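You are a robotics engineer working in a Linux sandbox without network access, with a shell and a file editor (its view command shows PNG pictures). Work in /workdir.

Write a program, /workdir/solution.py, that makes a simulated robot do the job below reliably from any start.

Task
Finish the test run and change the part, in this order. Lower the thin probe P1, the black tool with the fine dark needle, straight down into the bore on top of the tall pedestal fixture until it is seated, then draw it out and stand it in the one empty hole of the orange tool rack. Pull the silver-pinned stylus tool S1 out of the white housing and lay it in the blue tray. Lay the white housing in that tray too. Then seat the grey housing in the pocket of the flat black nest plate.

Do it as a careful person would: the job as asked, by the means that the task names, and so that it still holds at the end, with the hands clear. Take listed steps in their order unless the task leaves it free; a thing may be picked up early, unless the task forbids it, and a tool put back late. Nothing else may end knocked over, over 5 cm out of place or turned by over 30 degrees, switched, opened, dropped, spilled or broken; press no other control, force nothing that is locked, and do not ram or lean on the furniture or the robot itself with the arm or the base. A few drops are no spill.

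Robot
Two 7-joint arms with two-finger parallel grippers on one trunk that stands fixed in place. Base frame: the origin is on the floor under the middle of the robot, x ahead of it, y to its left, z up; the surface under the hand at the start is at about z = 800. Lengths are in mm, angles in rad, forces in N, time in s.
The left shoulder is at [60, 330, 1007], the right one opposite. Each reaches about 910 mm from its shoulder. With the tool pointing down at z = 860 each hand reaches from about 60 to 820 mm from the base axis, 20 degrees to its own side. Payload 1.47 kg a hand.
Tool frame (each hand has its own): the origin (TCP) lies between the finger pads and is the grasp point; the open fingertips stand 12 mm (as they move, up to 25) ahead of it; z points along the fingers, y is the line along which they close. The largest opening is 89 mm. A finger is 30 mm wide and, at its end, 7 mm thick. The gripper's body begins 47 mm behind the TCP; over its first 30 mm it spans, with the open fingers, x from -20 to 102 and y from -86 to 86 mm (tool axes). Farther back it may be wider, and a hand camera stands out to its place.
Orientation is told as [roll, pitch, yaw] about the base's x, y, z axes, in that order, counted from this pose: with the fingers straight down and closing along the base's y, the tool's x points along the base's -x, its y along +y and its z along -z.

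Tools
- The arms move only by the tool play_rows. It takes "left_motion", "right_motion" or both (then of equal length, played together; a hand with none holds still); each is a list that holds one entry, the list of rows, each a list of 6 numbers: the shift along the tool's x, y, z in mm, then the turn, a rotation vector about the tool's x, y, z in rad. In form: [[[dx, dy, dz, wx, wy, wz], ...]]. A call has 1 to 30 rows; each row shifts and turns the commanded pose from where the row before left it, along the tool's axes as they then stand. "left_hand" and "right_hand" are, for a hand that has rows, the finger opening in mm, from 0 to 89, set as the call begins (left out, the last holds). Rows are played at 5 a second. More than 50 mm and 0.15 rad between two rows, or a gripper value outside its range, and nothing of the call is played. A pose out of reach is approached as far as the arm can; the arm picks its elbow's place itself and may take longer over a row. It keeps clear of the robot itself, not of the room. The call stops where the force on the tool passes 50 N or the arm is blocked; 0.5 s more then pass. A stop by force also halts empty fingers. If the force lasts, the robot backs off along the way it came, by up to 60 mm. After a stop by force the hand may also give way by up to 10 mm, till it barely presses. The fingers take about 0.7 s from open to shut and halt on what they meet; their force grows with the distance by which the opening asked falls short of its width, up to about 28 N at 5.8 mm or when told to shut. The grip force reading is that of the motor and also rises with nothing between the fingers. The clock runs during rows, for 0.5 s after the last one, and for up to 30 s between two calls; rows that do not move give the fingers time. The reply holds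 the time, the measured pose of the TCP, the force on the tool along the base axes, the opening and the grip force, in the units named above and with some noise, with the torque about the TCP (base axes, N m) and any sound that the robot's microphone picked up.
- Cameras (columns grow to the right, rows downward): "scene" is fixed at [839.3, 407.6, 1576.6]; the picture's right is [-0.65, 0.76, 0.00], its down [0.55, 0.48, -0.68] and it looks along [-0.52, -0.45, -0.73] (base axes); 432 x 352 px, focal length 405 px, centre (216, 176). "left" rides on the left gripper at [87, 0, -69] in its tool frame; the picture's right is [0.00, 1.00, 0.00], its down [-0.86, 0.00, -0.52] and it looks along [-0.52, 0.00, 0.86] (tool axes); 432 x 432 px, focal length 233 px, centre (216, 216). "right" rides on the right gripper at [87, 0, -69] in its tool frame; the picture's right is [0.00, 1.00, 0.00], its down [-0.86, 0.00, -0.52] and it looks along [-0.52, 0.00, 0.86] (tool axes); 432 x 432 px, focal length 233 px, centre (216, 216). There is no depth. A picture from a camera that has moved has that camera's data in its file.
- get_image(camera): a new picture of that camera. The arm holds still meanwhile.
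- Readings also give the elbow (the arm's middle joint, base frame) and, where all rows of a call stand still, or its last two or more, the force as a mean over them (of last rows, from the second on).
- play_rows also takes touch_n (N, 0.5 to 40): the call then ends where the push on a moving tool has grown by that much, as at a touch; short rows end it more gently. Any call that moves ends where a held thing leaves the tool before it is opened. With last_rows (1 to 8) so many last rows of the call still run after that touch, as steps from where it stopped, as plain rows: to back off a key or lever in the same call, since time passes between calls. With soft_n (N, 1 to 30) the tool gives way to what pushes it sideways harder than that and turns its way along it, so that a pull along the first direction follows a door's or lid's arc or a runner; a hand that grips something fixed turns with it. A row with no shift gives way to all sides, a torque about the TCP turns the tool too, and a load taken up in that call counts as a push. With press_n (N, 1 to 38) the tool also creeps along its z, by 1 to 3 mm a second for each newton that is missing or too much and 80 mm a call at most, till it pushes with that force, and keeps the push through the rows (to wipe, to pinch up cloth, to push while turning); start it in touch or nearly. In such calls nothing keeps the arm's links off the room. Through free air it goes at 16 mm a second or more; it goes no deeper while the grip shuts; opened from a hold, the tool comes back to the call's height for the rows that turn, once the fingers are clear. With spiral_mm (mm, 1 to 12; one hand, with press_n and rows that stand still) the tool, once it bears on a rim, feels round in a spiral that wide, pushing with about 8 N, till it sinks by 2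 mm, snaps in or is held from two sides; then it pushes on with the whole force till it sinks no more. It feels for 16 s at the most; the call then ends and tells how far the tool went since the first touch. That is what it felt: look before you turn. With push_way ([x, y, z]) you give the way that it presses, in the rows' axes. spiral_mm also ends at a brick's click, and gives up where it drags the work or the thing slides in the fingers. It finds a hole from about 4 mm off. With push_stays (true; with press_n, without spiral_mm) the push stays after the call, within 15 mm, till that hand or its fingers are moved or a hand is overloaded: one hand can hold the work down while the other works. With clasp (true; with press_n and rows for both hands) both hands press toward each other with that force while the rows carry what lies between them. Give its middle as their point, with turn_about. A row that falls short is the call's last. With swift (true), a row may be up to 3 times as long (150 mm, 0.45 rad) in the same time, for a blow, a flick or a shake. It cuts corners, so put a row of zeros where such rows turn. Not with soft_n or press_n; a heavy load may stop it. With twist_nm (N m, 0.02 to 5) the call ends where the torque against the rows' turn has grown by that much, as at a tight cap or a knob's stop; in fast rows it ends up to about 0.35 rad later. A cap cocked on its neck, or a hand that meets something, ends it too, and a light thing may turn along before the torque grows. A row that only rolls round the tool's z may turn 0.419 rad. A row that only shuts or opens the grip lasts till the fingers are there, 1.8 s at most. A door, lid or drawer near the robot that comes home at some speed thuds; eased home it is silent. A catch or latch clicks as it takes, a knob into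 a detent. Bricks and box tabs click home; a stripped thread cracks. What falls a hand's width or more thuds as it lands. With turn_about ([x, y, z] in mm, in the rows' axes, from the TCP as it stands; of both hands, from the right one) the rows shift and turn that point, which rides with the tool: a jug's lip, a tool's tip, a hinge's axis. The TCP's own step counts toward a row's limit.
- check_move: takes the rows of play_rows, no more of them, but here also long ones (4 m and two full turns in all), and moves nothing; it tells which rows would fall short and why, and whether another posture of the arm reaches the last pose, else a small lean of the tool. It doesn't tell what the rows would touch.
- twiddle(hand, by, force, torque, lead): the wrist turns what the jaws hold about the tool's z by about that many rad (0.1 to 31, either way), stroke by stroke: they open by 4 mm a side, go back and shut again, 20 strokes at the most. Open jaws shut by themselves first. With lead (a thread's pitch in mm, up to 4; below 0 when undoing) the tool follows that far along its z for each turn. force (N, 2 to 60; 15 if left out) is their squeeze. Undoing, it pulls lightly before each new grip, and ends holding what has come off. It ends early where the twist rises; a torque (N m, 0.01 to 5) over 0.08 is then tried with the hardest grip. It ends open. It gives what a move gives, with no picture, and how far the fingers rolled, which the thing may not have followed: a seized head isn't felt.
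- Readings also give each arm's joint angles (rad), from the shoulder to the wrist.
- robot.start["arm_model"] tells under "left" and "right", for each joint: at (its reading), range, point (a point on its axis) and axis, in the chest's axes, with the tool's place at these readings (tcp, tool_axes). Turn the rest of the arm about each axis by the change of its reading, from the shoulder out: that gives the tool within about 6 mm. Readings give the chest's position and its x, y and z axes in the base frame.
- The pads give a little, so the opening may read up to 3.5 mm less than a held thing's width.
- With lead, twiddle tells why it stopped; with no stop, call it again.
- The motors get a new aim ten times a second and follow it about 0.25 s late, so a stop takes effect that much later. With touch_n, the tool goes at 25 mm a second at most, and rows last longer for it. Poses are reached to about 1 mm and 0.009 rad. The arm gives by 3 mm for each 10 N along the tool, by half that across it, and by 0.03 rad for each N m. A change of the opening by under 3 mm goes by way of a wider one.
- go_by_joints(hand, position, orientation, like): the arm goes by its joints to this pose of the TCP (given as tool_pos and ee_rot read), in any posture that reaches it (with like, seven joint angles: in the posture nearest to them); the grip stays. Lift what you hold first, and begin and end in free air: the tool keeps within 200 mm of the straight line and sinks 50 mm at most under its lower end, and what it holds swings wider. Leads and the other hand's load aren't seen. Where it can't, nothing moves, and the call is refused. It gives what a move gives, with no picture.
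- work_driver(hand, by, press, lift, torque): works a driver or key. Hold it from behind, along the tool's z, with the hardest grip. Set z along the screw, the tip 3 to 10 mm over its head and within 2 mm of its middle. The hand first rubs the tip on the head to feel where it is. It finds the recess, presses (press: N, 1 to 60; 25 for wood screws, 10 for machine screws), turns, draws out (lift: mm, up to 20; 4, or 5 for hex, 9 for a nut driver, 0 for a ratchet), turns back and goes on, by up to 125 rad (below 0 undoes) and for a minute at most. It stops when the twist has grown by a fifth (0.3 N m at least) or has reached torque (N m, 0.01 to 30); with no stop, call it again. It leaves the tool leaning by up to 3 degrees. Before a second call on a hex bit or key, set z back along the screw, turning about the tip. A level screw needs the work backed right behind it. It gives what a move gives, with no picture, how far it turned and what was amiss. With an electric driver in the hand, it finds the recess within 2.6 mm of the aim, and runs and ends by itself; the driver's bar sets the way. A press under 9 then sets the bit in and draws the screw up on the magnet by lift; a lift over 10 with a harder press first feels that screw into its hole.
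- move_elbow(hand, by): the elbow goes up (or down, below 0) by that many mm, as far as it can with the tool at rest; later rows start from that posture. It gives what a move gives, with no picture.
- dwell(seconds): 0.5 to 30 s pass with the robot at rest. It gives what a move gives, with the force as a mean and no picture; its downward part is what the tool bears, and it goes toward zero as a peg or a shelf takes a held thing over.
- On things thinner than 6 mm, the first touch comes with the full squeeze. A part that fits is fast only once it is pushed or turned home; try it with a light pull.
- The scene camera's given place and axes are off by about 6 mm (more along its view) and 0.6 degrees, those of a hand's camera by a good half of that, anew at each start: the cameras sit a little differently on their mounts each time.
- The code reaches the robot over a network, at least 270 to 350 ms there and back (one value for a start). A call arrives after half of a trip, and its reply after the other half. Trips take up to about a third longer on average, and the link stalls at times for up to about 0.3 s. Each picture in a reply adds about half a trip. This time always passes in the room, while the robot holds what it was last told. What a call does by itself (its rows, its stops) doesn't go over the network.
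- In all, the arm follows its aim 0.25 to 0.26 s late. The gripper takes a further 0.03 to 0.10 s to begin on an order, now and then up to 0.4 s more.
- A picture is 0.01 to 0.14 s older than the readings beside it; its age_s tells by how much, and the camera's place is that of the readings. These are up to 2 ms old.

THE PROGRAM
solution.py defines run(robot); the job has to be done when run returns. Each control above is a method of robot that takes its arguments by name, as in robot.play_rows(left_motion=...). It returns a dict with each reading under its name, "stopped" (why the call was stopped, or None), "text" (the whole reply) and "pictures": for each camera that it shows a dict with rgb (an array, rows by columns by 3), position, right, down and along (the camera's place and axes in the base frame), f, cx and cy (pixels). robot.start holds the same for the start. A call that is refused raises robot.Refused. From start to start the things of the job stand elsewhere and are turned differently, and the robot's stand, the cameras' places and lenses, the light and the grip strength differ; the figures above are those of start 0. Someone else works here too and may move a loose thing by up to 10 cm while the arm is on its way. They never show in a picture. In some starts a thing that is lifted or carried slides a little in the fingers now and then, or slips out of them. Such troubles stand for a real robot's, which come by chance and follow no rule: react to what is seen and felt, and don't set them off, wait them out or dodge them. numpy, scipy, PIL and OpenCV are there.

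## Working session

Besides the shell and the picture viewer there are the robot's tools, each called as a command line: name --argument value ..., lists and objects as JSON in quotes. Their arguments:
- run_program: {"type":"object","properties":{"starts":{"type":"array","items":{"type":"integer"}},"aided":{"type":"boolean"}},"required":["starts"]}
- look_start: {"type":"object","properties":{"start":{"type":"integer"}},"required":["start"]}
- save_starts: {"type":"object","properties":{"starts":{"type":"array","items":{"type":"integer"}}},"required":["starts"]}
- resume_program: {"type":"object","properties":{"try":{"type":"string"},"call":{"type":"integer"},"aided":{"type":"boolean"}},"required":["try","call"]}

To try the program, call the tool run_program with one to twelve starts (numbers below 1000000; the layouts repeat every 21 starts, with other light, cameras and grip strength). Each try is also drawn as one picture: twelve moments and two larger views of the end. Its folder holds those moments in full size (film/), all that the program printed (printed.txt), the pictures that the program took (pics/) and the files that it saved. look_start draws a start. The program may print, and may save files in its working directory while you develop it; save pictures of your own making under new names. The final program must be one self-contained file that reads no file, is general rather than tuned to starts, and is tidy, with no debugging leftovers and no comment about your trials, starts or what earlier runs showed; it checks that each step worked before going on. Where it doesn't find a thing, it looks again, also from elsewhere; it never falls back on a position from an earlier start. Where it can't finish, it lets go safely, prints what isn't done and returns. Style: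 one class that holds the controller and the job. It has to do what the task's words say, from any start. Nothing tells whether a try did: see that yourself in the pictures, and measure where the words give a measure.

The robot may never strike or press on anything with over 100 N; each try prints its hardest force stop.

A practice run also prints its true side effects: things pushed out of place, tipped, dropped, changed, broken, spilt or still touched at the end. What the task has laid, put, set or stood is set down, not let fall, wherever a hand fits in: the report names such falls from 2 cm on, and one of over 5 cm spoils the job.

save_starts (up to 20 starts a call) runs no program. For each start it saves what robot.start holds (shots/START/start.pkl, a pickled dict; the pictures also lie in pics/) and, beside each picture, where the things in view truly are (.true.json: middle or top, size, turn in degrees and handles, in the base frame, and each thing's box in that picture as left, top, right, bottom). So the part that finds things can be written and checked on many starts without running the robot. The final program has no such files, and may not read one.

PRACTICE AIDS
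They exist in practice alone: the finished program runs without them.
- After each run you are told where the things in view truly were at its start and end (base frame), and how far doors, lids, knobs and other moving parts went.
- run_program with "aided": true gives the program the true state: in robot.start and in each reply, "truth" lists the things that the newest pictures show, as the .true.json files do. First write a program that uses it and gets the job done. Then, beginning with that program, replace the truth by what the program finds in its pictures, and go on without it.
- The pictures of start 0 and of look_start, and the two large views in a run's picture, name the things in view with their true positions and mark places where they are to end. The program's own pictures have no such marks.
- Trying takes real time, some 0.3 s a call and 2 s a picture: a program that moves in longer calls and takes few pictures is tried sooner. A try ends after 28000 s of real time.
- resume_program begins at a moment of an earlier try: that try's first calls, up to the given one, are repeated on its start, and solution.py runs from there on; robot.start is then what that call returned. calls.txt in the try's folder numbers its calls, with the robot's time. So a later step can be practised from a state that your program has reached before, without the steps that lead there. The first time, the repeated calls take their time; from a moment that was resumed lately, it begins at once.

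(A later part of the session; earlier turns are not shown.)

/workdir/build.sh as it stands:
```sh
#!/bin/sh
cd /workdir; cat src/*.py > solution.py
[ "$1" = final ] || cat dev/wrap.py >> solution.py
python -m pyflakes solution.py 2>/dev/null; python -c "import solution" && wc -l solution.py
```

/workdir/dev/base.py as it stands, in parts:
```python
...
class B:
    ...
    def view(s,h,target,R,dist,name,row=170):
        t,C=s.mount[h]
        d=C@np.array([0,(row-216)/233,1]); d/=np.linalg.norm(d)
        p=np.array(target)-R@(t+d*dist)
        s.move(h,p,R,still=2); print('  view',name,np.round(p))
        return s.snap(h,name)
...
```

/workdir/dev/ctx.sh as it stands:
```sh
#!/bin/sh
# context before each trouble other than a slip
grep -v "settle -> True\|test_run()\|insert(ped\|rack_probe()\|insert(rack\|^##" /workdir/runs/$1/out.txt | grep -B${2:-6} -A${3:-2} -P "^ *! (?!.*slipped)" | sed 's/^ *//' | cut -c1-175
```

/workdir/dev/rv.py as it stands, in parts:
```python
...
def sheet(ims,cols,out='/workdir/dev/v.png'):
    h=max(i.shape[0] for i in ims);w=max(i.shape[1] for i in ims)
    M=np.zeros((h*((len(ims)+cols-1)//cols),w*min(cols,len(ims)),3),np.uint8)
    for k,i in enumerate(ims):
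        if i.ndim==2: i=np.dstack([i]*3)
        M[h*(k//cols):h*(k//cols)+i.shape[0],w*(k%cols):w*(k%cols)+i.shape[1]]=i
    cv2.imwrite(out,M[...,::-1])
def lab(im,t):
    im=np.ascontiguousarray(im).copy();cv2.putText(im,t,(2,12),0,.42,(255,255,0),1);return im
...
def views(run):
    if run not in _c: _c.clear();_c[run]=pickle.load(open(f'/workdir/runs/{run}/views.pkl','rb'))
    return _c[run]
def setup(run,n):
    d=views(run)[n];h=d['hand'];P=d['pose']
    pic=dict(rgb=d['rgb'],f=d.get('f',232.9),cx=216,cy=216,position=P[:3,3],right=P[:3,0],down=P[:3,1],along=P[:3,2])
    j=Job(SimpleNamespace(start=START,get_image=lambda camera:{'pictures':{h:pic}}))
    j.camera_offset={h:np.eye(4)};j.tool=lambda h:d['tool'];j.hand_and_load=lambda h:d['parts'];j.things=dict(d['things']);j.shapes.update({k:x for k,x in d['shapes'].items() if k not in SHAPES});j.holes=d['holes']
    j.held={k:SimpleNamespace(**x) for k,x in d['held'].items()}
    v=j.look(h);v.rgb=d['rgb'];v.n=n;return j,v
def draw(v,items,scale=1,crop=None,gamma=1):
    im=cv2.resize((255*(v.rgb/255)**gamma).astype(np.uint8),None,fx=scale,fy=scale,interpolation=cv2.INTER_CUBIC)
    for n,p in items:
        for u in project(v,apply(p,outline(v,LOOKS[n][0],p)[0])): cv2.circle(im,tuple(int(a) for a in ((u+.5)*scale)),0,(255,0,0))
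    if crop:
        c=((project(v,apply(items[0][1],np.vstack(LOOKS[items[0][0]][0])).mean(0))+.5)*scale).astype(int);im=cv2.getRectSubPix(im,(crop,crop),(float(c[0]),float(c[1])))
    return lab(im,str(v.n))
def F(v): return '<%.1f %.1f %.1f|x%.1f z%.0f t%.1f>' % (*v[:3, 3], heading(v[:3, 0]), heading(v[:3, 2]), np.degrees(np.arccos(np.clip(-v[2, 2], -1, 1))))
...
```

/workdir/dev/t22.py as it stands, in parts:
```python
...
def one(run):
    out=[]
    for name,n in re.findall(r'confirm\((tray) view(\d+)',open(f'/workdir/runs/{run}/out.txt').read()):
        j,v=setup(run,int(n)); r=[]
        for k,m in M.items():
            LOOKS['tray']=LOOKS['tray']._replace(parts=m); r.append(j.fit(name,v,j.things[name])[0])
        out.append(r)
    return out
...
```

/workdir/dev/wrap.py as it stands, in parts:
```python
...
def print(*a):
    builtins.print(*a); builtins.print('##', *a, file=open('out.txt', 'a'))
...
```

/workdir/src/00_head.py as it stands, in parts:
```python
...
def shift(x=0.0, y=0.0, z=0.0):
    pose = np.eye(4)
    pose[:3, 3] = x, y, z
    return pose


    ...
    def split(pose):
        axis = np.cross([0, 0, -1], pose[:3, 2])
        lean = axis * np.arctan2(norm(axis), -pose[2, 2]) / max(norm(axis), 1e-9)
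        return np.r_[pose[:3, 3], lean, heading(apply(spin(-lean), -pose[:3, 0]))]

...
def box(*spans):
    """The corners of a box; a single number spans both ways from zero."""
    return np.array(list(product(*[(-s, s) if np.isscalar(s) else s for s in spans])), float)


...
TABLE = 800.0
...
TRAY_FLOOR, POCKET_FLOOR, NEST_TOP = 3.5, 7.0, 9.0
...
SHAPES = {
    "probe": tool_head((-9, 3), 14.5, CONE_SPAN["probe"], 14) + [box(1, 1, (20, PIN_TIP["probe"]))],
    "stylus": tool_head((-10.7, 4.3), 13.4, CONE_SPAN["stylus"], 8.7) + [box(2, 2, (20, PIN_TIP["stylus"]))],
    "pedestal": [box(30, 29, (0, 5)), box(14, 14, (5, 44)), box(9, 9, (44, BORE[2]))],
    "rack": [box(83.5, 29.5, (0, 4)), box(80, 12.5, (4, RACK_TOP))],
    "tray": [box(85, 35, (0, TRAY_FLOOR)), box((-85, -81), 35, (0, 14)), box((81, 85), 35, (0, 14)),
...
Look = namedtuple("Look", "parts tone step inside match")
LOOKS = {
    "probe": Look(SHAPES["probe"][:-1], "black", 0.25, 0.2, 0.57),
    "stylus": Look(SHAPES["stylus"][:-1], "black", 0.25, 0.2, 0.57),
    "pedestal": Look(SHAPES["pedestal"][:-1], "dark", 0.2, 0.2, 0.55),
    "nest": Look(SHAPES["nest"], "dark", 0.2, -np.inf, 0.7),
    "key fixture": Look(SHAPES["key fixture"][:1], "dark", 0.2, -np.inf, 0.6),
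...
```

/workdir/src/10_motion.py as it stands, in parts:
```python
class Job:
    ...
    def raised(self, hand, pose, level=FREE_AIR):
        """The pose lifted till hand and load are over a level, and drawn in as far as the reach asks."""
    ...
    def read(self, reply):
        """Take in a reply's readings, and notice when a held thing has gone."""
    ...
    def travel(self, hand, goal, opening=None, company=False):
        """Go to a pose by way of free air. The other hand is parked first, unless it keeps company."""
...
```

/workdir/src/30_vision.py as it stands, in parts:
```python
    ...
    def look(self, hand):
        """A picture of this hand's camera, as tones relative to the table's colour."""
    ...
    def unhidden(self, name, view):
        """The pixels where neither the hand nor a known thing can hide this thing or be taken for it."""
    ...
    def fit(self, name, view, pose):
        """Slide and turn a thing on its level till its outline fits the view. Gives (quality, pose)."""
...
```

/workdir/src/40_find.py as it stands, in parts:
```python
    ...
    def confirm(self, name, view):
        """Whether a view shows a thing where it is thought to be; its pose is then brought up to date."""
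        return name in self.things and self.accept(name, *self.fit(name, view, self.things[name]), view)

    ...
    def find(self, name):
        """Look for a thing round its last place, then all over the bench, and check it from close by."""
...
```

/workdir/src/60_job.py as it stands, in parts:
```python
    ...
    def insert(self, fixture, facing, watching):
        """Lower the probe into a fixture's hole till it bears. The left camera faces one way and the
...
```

```bash
cd /workdir; for r in runs/042_*; do echo -n "$r "; grep -h "insert ->" $r/out.txt | sed -E 's/^ *[0-9]+ insert ->//' | tr '\n' ' '; grep -h "confirm(.*False" $r/out.txt | sed -E 's/^ *[0-9]+ //; s/<.*//; s/confirm//; s/ -> False//' | tr '\n' ' '; echo; done; echo; dev/ctx.sh 042_start204 9 12; echo; dev/ctx.sh 042_start211 4 6
```

```text
runs/042_start204  31.62 click True  34.62 click True (nest view34) 1.00  (white housing view37) 0.00  
runs/042_start205  32.98 click True  33.54 click True (nest view21) 0.68  
runs/042_start206  32.36 click True  34.13 click True 
runs/042_start207  32.36 click True  33.60 click True (tray view37) 0.00  (nest view42) 0.58  
runs/042_start208  32.68 click True  34.63 click True 
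runs/042_start209  31.21 click False  34.14 click False 
runs/042_start210  32.52 click True  34.16 click True 
runs/042_start211  31.40 click True  34.62 click True (probe view18) 0.00  
runs/042_start212  31.95 click True  30.88 click True 
runs/042_start213  32.42 click True  34.62 click True (tray view43) 0.00  
runs/042_start214  31.46 click True  34.14 click True 
runs/042_start215  33.15 click True  34.22 click True (probe view21) 0.33  

385 find(white housing)
394 candidates(white housing [view33]) -> [[1.00 <638.7 -19.4 800.0|x90.0 z0 t180.0> view33]] 
398 candidates(white housing [view34]) -> [[1.00 <638.4 -19.7 800.0|x90.1 z0 t180.0> view34]] 
398 confirm(nest view34) -> False 1.00 <682.9 -21.3 800.0|x90.7 z0 t180.0>
402 confirm(white housing view35) -> True 1.00 <638.6 -19.4 800.0|x90.2 z0 t180.0>
402 lay_white_housing()
402 pick(white housing)
410 confirm(white housing view36) -> True 0.97 <639.2 -19.9 800.0|x89.8 z0 t180.0>
419 sink -> True err [ 0.4 -0.2  1.2] F [-0.1, 0.5, 0.6] low 808.82
! close_on the white housing is not in the right hand w 0.0 42.6
426 lay_white_housing()
426 pick(white housing)
431 confirm(white housing view37) -> False 0.00 <639.2 -19.9 800.0|x89.8 z0 t180.0>
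431 find(white housing)
438 candidates(white housing [view38]) -> [[1.00 <579.6 43.2 800.0|x89.3 z0 t180.0> view38]] 
444 candidates(white housing [view39]) -> [[1.00 <579.6 43.3 800.0|x89.2 z0 t180.0> view39]] 
444 confirm(nest view39) -> True 1.00 <684.3 -27.2 800.0|x89.9 z0 t180.0>
452 confirm(white housing view40) -> True 0.99 <579.8 43.2 800.0|x89.3 z0 t180.0>
462 sink -> True err [-0.9  0.1  1.1] F [0.4, 0.6, 0.3] low 808.34
464 close_on(white housing right <577.1 43.2 826.5|x-0.7 z-1 t8.4>) -> None w 61.7 f 23.7 G <-1.2 0.0 26.6|x-90.0 z0 t8.4>
466 pick -> right 
466 put(right tray)

118 pick(probe)
143 confirm(probe view17) -> True 0.85 <652.0 -5.3 810.0|x106.1 z106 t90.0>
150 line -> False err [1.  0.  4.5] 0.0 F [0.5, 0.1, 0.7]
150 sink -> False err [ 0.6 -0.  15.9] F [0.5, 0.1, 0.7] low 817.81
! pick the right hand met something on its way to the probe w 26.0 88.9
151 pick(probe)
157 confirm(probe view18) -> False 0.00 <652.0 -5.3 810.0|x106.1 z106 t90.0>
157 find(probe)
165 candidates(probe [view19]) -> [[0.81 <637.9 44.9 810.0|x104.4 z103 t90.0> view19]] 
170 candidates(probe [view20]) -> [[0.81 <637.7 44.0 810.0|x104.8 z103 t90.0> view20]] 
180 confirm(probe view21) -> True 0.89 <637.9 43.4 810.0|x105.2 z103 t90.0>
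```

```bash
cd /workdir && sed -n '/rack_probe/,/lay_stylus/p' runs/042_start212/out.txt | sed 's/^ *//' | cut -c1-150; echo; sed -n '/seat_grey/,$p' runs/042_start207/out.txt | grep -v "settle -> T" | sed 's/^ *//' | cut -c1-150
```

```text
266 rack_probe()
266 insert(rack)
278 confirm(rack view28) -> True 0.80 <449.7 250.7 800.0|x89.8 z0 t180.0>
283 sight_needle(rack [449.8 304.7 840. ]) -> [450.  303.7 840. ] G <-0.6 -0.5 17.1|x90.0 z0 t166.7> tip [-0.7 -0.8 30.7]
286 sight_needle(rack [450.  303.7 840. ]) -> [449.8 303.5 840. ] G <0.1 1.4 17.6|x89.7 z-11 t171.6> tip [-2.1  2.4 10. ]
291 sink -> True err [-0.6  0.7  2.2] F [0.7, -0.2, 0.1] low 842.11
295 settle -> True err [ 3.3 -6.6 -0.4] 5.7 F [0.7, -1.3, 0.1]
308 line -> False err [0.5 0.4 3.2] 0.2 F [0.0, -0.2, -0.6]
308 sink -> False err [  0.9   0.4 -30.9] F [0.0, -0.2, -0.6] low 809.00
308 insert -> 30.88 click True
313 stands_in(probe rack view33) -> True 0.95 <450.8 302.6 860.0|x-134.4 z100 t0.0>
313 lay_stylus()

464 seat_grey_housing()
464 pick(grey housing)
473 confirm(grey housing view41) -> True 0.97 <198.4 93.0 800.0|x32.0 z0 t180.0>
482 sink -> True err [-0.1  0.7  1.6] F [-0.1, 0.3, -0.5] low 809.15
489 close_on(grey housing right <196.5 95.4 826.1|x-58.3 z-58 t8.0>) -> None w 62.0 f 27.7 G <-0.6 0.0 26.3|x-90.0 z-0 t8.0>
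490 pick -> right 
490 put(right nest)
498 confirm(nest view42) -> False 0.58 <683.4 -26.7 800.0|x89.8 z0 t180.0>
498 find(nest)
503 candidates(nest [view43]) -> [[0.98 <686.1 -26.8 800.0|x91.0 z0 t180.0> view43]] 
507 candidates(nest [view44]) -> [[0.81 <685.1 -26.1 800.0|x90.2 z0 t180.0> view44]] 
522 line -> False err [ 0.1 -0.1  3.3] 0.0 F [-0.9, -0.4, 1.0]
522 sink -> False err [0.1 0.2 2.3] F [-0.9, -0.4, 1.0] low 809.10
526 press_home()
529 swing(right <716.5 -10.8 922.2|x-154.1 z26 t14.0>) -> False 
536 confirm(grey housing view45) -> True 0.99 <685.8 -25.8 807.0|x90.0 z180 t180.0>
552 line -> False err [0.6 0.2 5.6] 0.0 F [0.4, -0.2, 1.1]
552 sink -> False err [0.6 0.1 3. ] F [0.4, -0.2, 1.1] low 821.83
553 move_by(right [-0.7 -0.3 -0. ] 1.20) -> True low 820.83
555 move_by(right [-5. -0.  0.] 1.20) -> True low 820.69
558 move_by(right [10.  0. -0.] 1.20) -> True low 820.81
560 move_by(right [-5. -0.  0.] 1.20) -> True low 820.92
561 move_by(right [-0.  5.  0.] 1.20) -> True low 820.73
564 move_by(right [  0. -10.  -0.] 1.20) -> True low 819.61
567 confirm(grey housing view46) -> True 0.95 <685.3 -30.4 807.0|x90.3 z-180 t180.0>
## The job is done.
real 515 cpu 28 views 47
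```

```bash
cd /workdir && cat > dev/t23.py <<'E'
from rv import *
ims=[]
for a in sys.argv[1:]:
    run,name,ns=a.split(':')
    for n in ns.split(','):
        j,v=setup(run,int(n)); k=int(n)
        while name not in views(run)[k]['things']: k-=1
        q,p=j.fit(name,v,views(run)[k]['things'][name])
        im=draw(v,[(name,p)],gamma=.7); c=j.unhidden(name,v); im[c==0]=(im[c==0]*.8+np.array([0,40,0])).astype(np.uint8)
        ims.append(lab(im,'     %s %.2f %s'%(run,q,F(p)[:22])))
sheet(ims,4)
E
cd dev && python t23.py 042_start207:nest:42,43,44 042_start207:tray:37 041_start101:nest:45,47 042_start210:nest:37 042_start213:tray:43
```

```text
(no output)
```

View /workdir/dev/v.png

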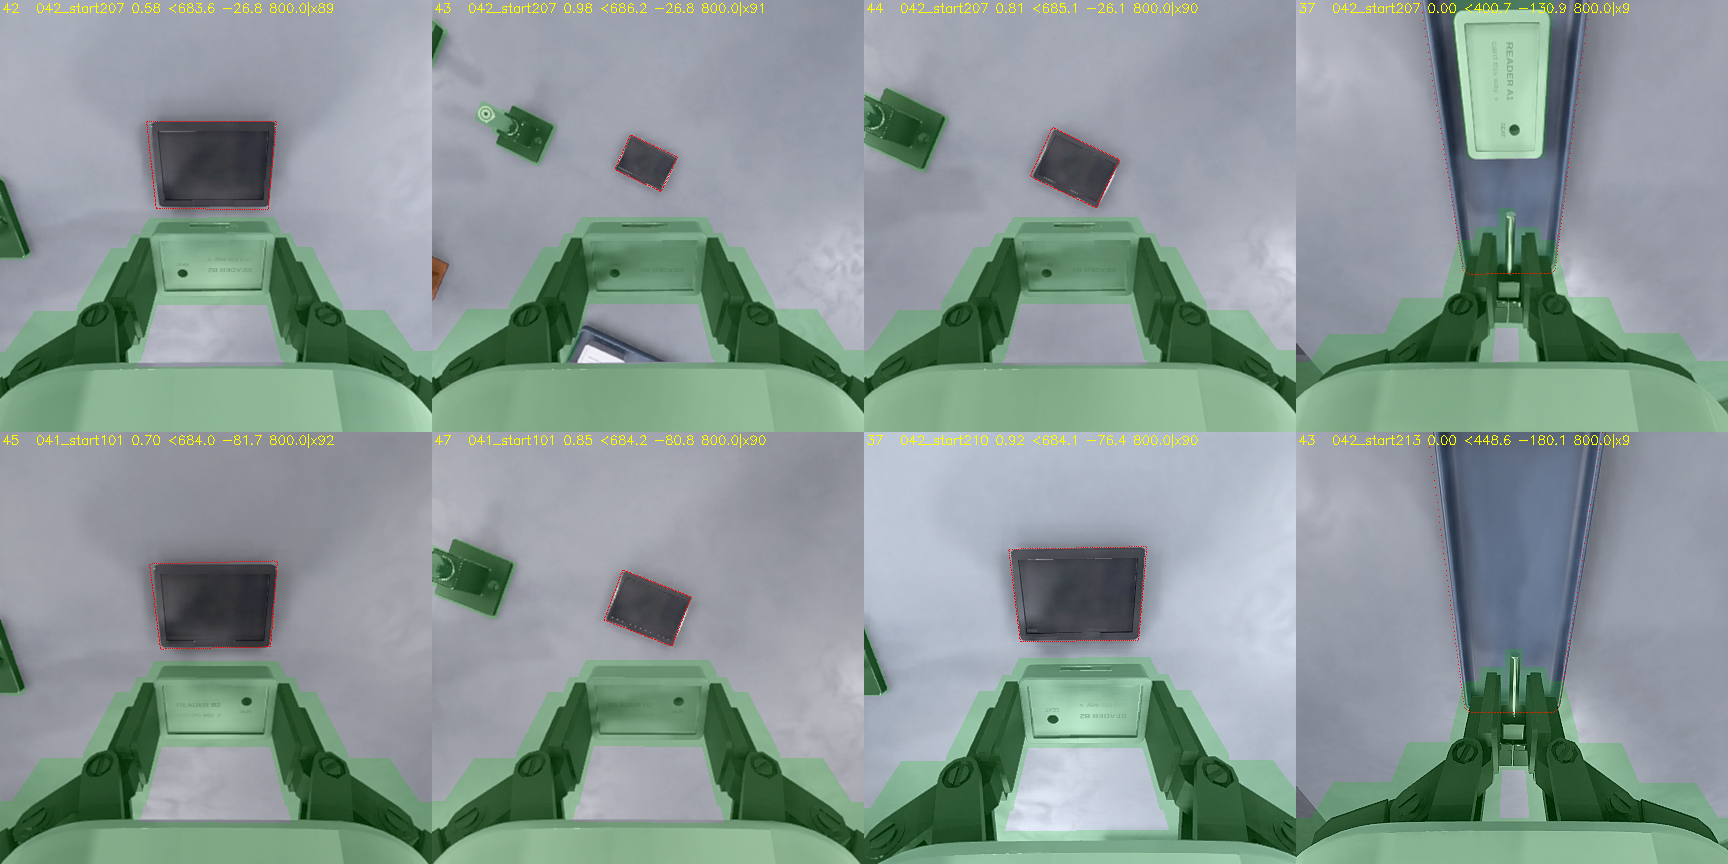

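```bash
cd /workdir && sed -n '/lay_stylus/,/seat_grey/p' runs/042_start207/out.txt | grep -v "settle -> T" | sed 's/^ *//' | cut -c1-150; cat > dev/t24.py <<'E'
import rv
from rv import *
import re,collections
from multiprocessing import Pool
M={(a,b,z):[box(a,b,(0,z))] for a,b,z in [(36,26,9),(35.5,26,9),(35.5,25.5,9),(35,25.5,9),(35,25,9),(35.5,25.5,10),(35,25,10),(35,25,11),(35.3,25.3,9)]}
def one(run):
    out=[]
    t=open(f'/workdir/runs/{run}/out.txt').read(); t=t[t.index('seat_grey'):]
    for name,n in re.findall(r'confirm\((nest) view(\d+)',t):
        j,v=setup(run,int(n)); r=[]
        for k,m in M.items():
            LOOKS[name]=LOOKS[name]._replace(parts=m); r.append(j.fit(name,v,j.things[name])[0])
        out.append(r)
    return out
runs=[os.path.basename(p) for p in sorted(glob.glob('/workdir/runs/04[12]_*'))]
A=np.array(sum(Pool(4).map(one,runs),[]))
for k,a in zip(M,A.T): print(k,np.sort(a)[:7],a.mean().round(3))
E
cd dev; OMP_NUM_THREADS=1 python t24.py
```

```text
278 lay_stylus()
278 pick(stylus)
291 confirm(stylus view29) -> True 0.97 <692.3 -43.8 866.5|x-173.7 z-120 t0.0>
300 sink -> True err [-0.   0.1  2. ] F [0.3, -0.5, 0.4] low 825.96
304 close_on(stylus right <678.6 -45.2 870.1|x-173.7 z6 t50.1>) -> None w 39.2 f 7.8 G <-6.1 0.0 12.9|x0.0 z-0 t129.9>
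307 pick -> right 
307 put(right tray)
314 confirm(tray view30) -> True 0.90 <400.7 -131.7 800.0|x90.1 z0 t180.0>
324 line -> False err [ 0.5 -0.5  1.5] 0.1 F [0.5, 0.7, 0.7]
324 sink -> False err [ 0.5 -0.6  0.8] F [0.5, 0.7, 0.7] low 801.16
340 confirm(stylus view31) -> True 0.87 <402.1 -201.1 813.5|x90.9 z91 t90.0>
340 confirm(tray view31) -> True 0.95 <400.5 -130.8 800.0|x90.1 z0 t180.0>
340 lay_white_housing()
340 pick(white housing)
347 confirm(white housing view32) -> True 0.97 <684.8 -28.2 807.0|x89.6 z0 t180.0>
356 sink -> True err [-0.8 -0.2  0.4] F [0.2, 0.1, -0.1] low 814.79
359 close_on(white housing right <682.2 -27.9 834.4|x-0.4 z-2 t8.6>) -> None w 61.8 f 27.0 G <-1.5 0.0 27.5|x-90.0 z0 t8.6>
361 pick -> right 
361 put(right tray)
367 confirm(tray view33) -> True 0.74 <399.9 -130.7 800.0|x90.1 z0 t180.0>
379 line -> False err [-0.2  0.2  8. ] 0.2 F [-0.1, -0.2, 1.2]
379 sink -> False err [-0.2  0.4  0.6] F [-0.1, -0.2, 1.2] low 803.92
391 confirm(white housing view34) -> True 1.00 <399.6 -93.6 803.5|x90.4 z0 t180.0>
391 confirm(tray view34) -> True 1.00 <400.9 -129.9 800.0|x89.9 z0 t180.0>
398 confirm(stylus view35) -> True 0.88 <402.6 -201.9 813.5|x92.4 z92 t90.0>
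398 confirm(tray view35) -> True 0.94 <400.7 -130.9 800.0|x90.1 z0 t180.0>
398 lay_stylus()
398 pick(stylus)
408 confirm(stylus view36) -> True 0.86 <401.6 -201.8 813.5|x90.8 z91 t90.0>
418 sink -> True err [-0.6 -0.1  1.8] F [0.5, 0.2, -1.1] low 807.25
420 close_on(stylus right <401.8 -173.6 831.1|x90.8 z-120 t0.3>) -> None w 14.6 f 28.5 G <-28.1 0.0 17.7|x0.0 z-0 t89.7>
421 pick -> right 
421 put(right tray)
424 confirm(tray view37) -> False 0.00 <400.7 -130.9 800.0|x90.1 z0 t180.0>
424 find(tray)
430 candidates(tray [view38]) -> [[1.00 <401.6 -129.8 800.0|x89.8 z0 t180.0> view38] [0.46 <352.3 -179.9 800.0|x-0.5 z0 t180.0> view38]] 
434 candidates(tray [view39]) -> [[1.00 <400.7 -130.3 800.0|x89.9 z0 t180.0> view39] [0.56 <351.1 -180.3 800.0|x-0.4 z0 t180.0> view39]] 
450 line -> False err [ 0.9 -0.4  0.5] 0.1 F [-0.3, 0.0, -0.2]
450 sink -> False err [ 0.6 -0.1 -0. ] F [-0.3, 0.0, -0.2] low 803.38
464 confirm(stylus view40) -> True 0.89 <402.0 -193.4 813.5|x89.6 z90 t90.0>
464 confirm(tray view40) -> True 0.97 <400.6 -131.0 800.0|x90.0 z0 t180.0>
464 seat_grey_housing()
(36, 26, 9) [0.58 0.7  0.85 0.85 0.87 0.91 0.91] 0.901
(35.5, 26, 9) [0.73 0.74 0.88 0.9  0.93 0.94 0.94] 0.933
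(35.5, 25.5, 9) [0.67 0.9  0.91 0.94 0.95 0.96 0.96] 0.95
(35, 25.5, 9) [0.64 0.76 0.78 0.79 0.82 0.82 0.82] 0.877
(35, 25, 9) [0.52 0.53 0.55 0.57 0.66 0.71 0.8 ] 0.808
(35.5, 25.5, 10) [0.81 0.88 0.9  0.91 0.92 0.94 0.95] 0.95
(35, 25, 10) [0.54 0.65 0.78 0.87 0.88 0.93 0.95] 0.911
(35, 25, 11) [0.64 0.87 0.9  0.91 0.94 0.95 0.95] 0.945
(35.3, 25.3, 9) [0.54 0.72 0.83 0.89 0.89 0.94 0.95] 0.92
```

```bash
cd /workdir && python - <<'E'
import sys
sys.path.insert(0,'dev'); from ed import sub
sub('''Look(SHAPES["nest"], "dark"''','''Look([box(35.5, 25.5, (0, NEST_TOP + 1))], "dark"''')
sub('''        self.travel(hand, over, opening)
        seen = self.confirm(name, self.look(hand))
        if not seen:
            self.find(name)
''','''        for higher in (0, 45):
            self.travel(hand, self.raised(hand, shift(z=higher) @ over, TABLE), opening)
            seen = self.confirm(name, self.look(hand))
            if seen:
                break
        else:
            self.find(name)
''')
E
grep -n "NEST_TOP" src/*.py; ./build.sh; awk 'length>120' src/*.py
```

```text
src/00_head.py:209:TRAY_FLOOR, POCKET_FLOOR, NEST_TOP = 3.5, 7.0, 9.0
src/00_head.py:226:    "nest": [box(36, 26, (0, NEST_TOP))],
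src/00_head.py:239:    "nest": Look([box(35.5, 25.5, (0, NEST_TOP + 1))], "dark", 0.2, -np.inf, 0.7),
1378 solution.py
```

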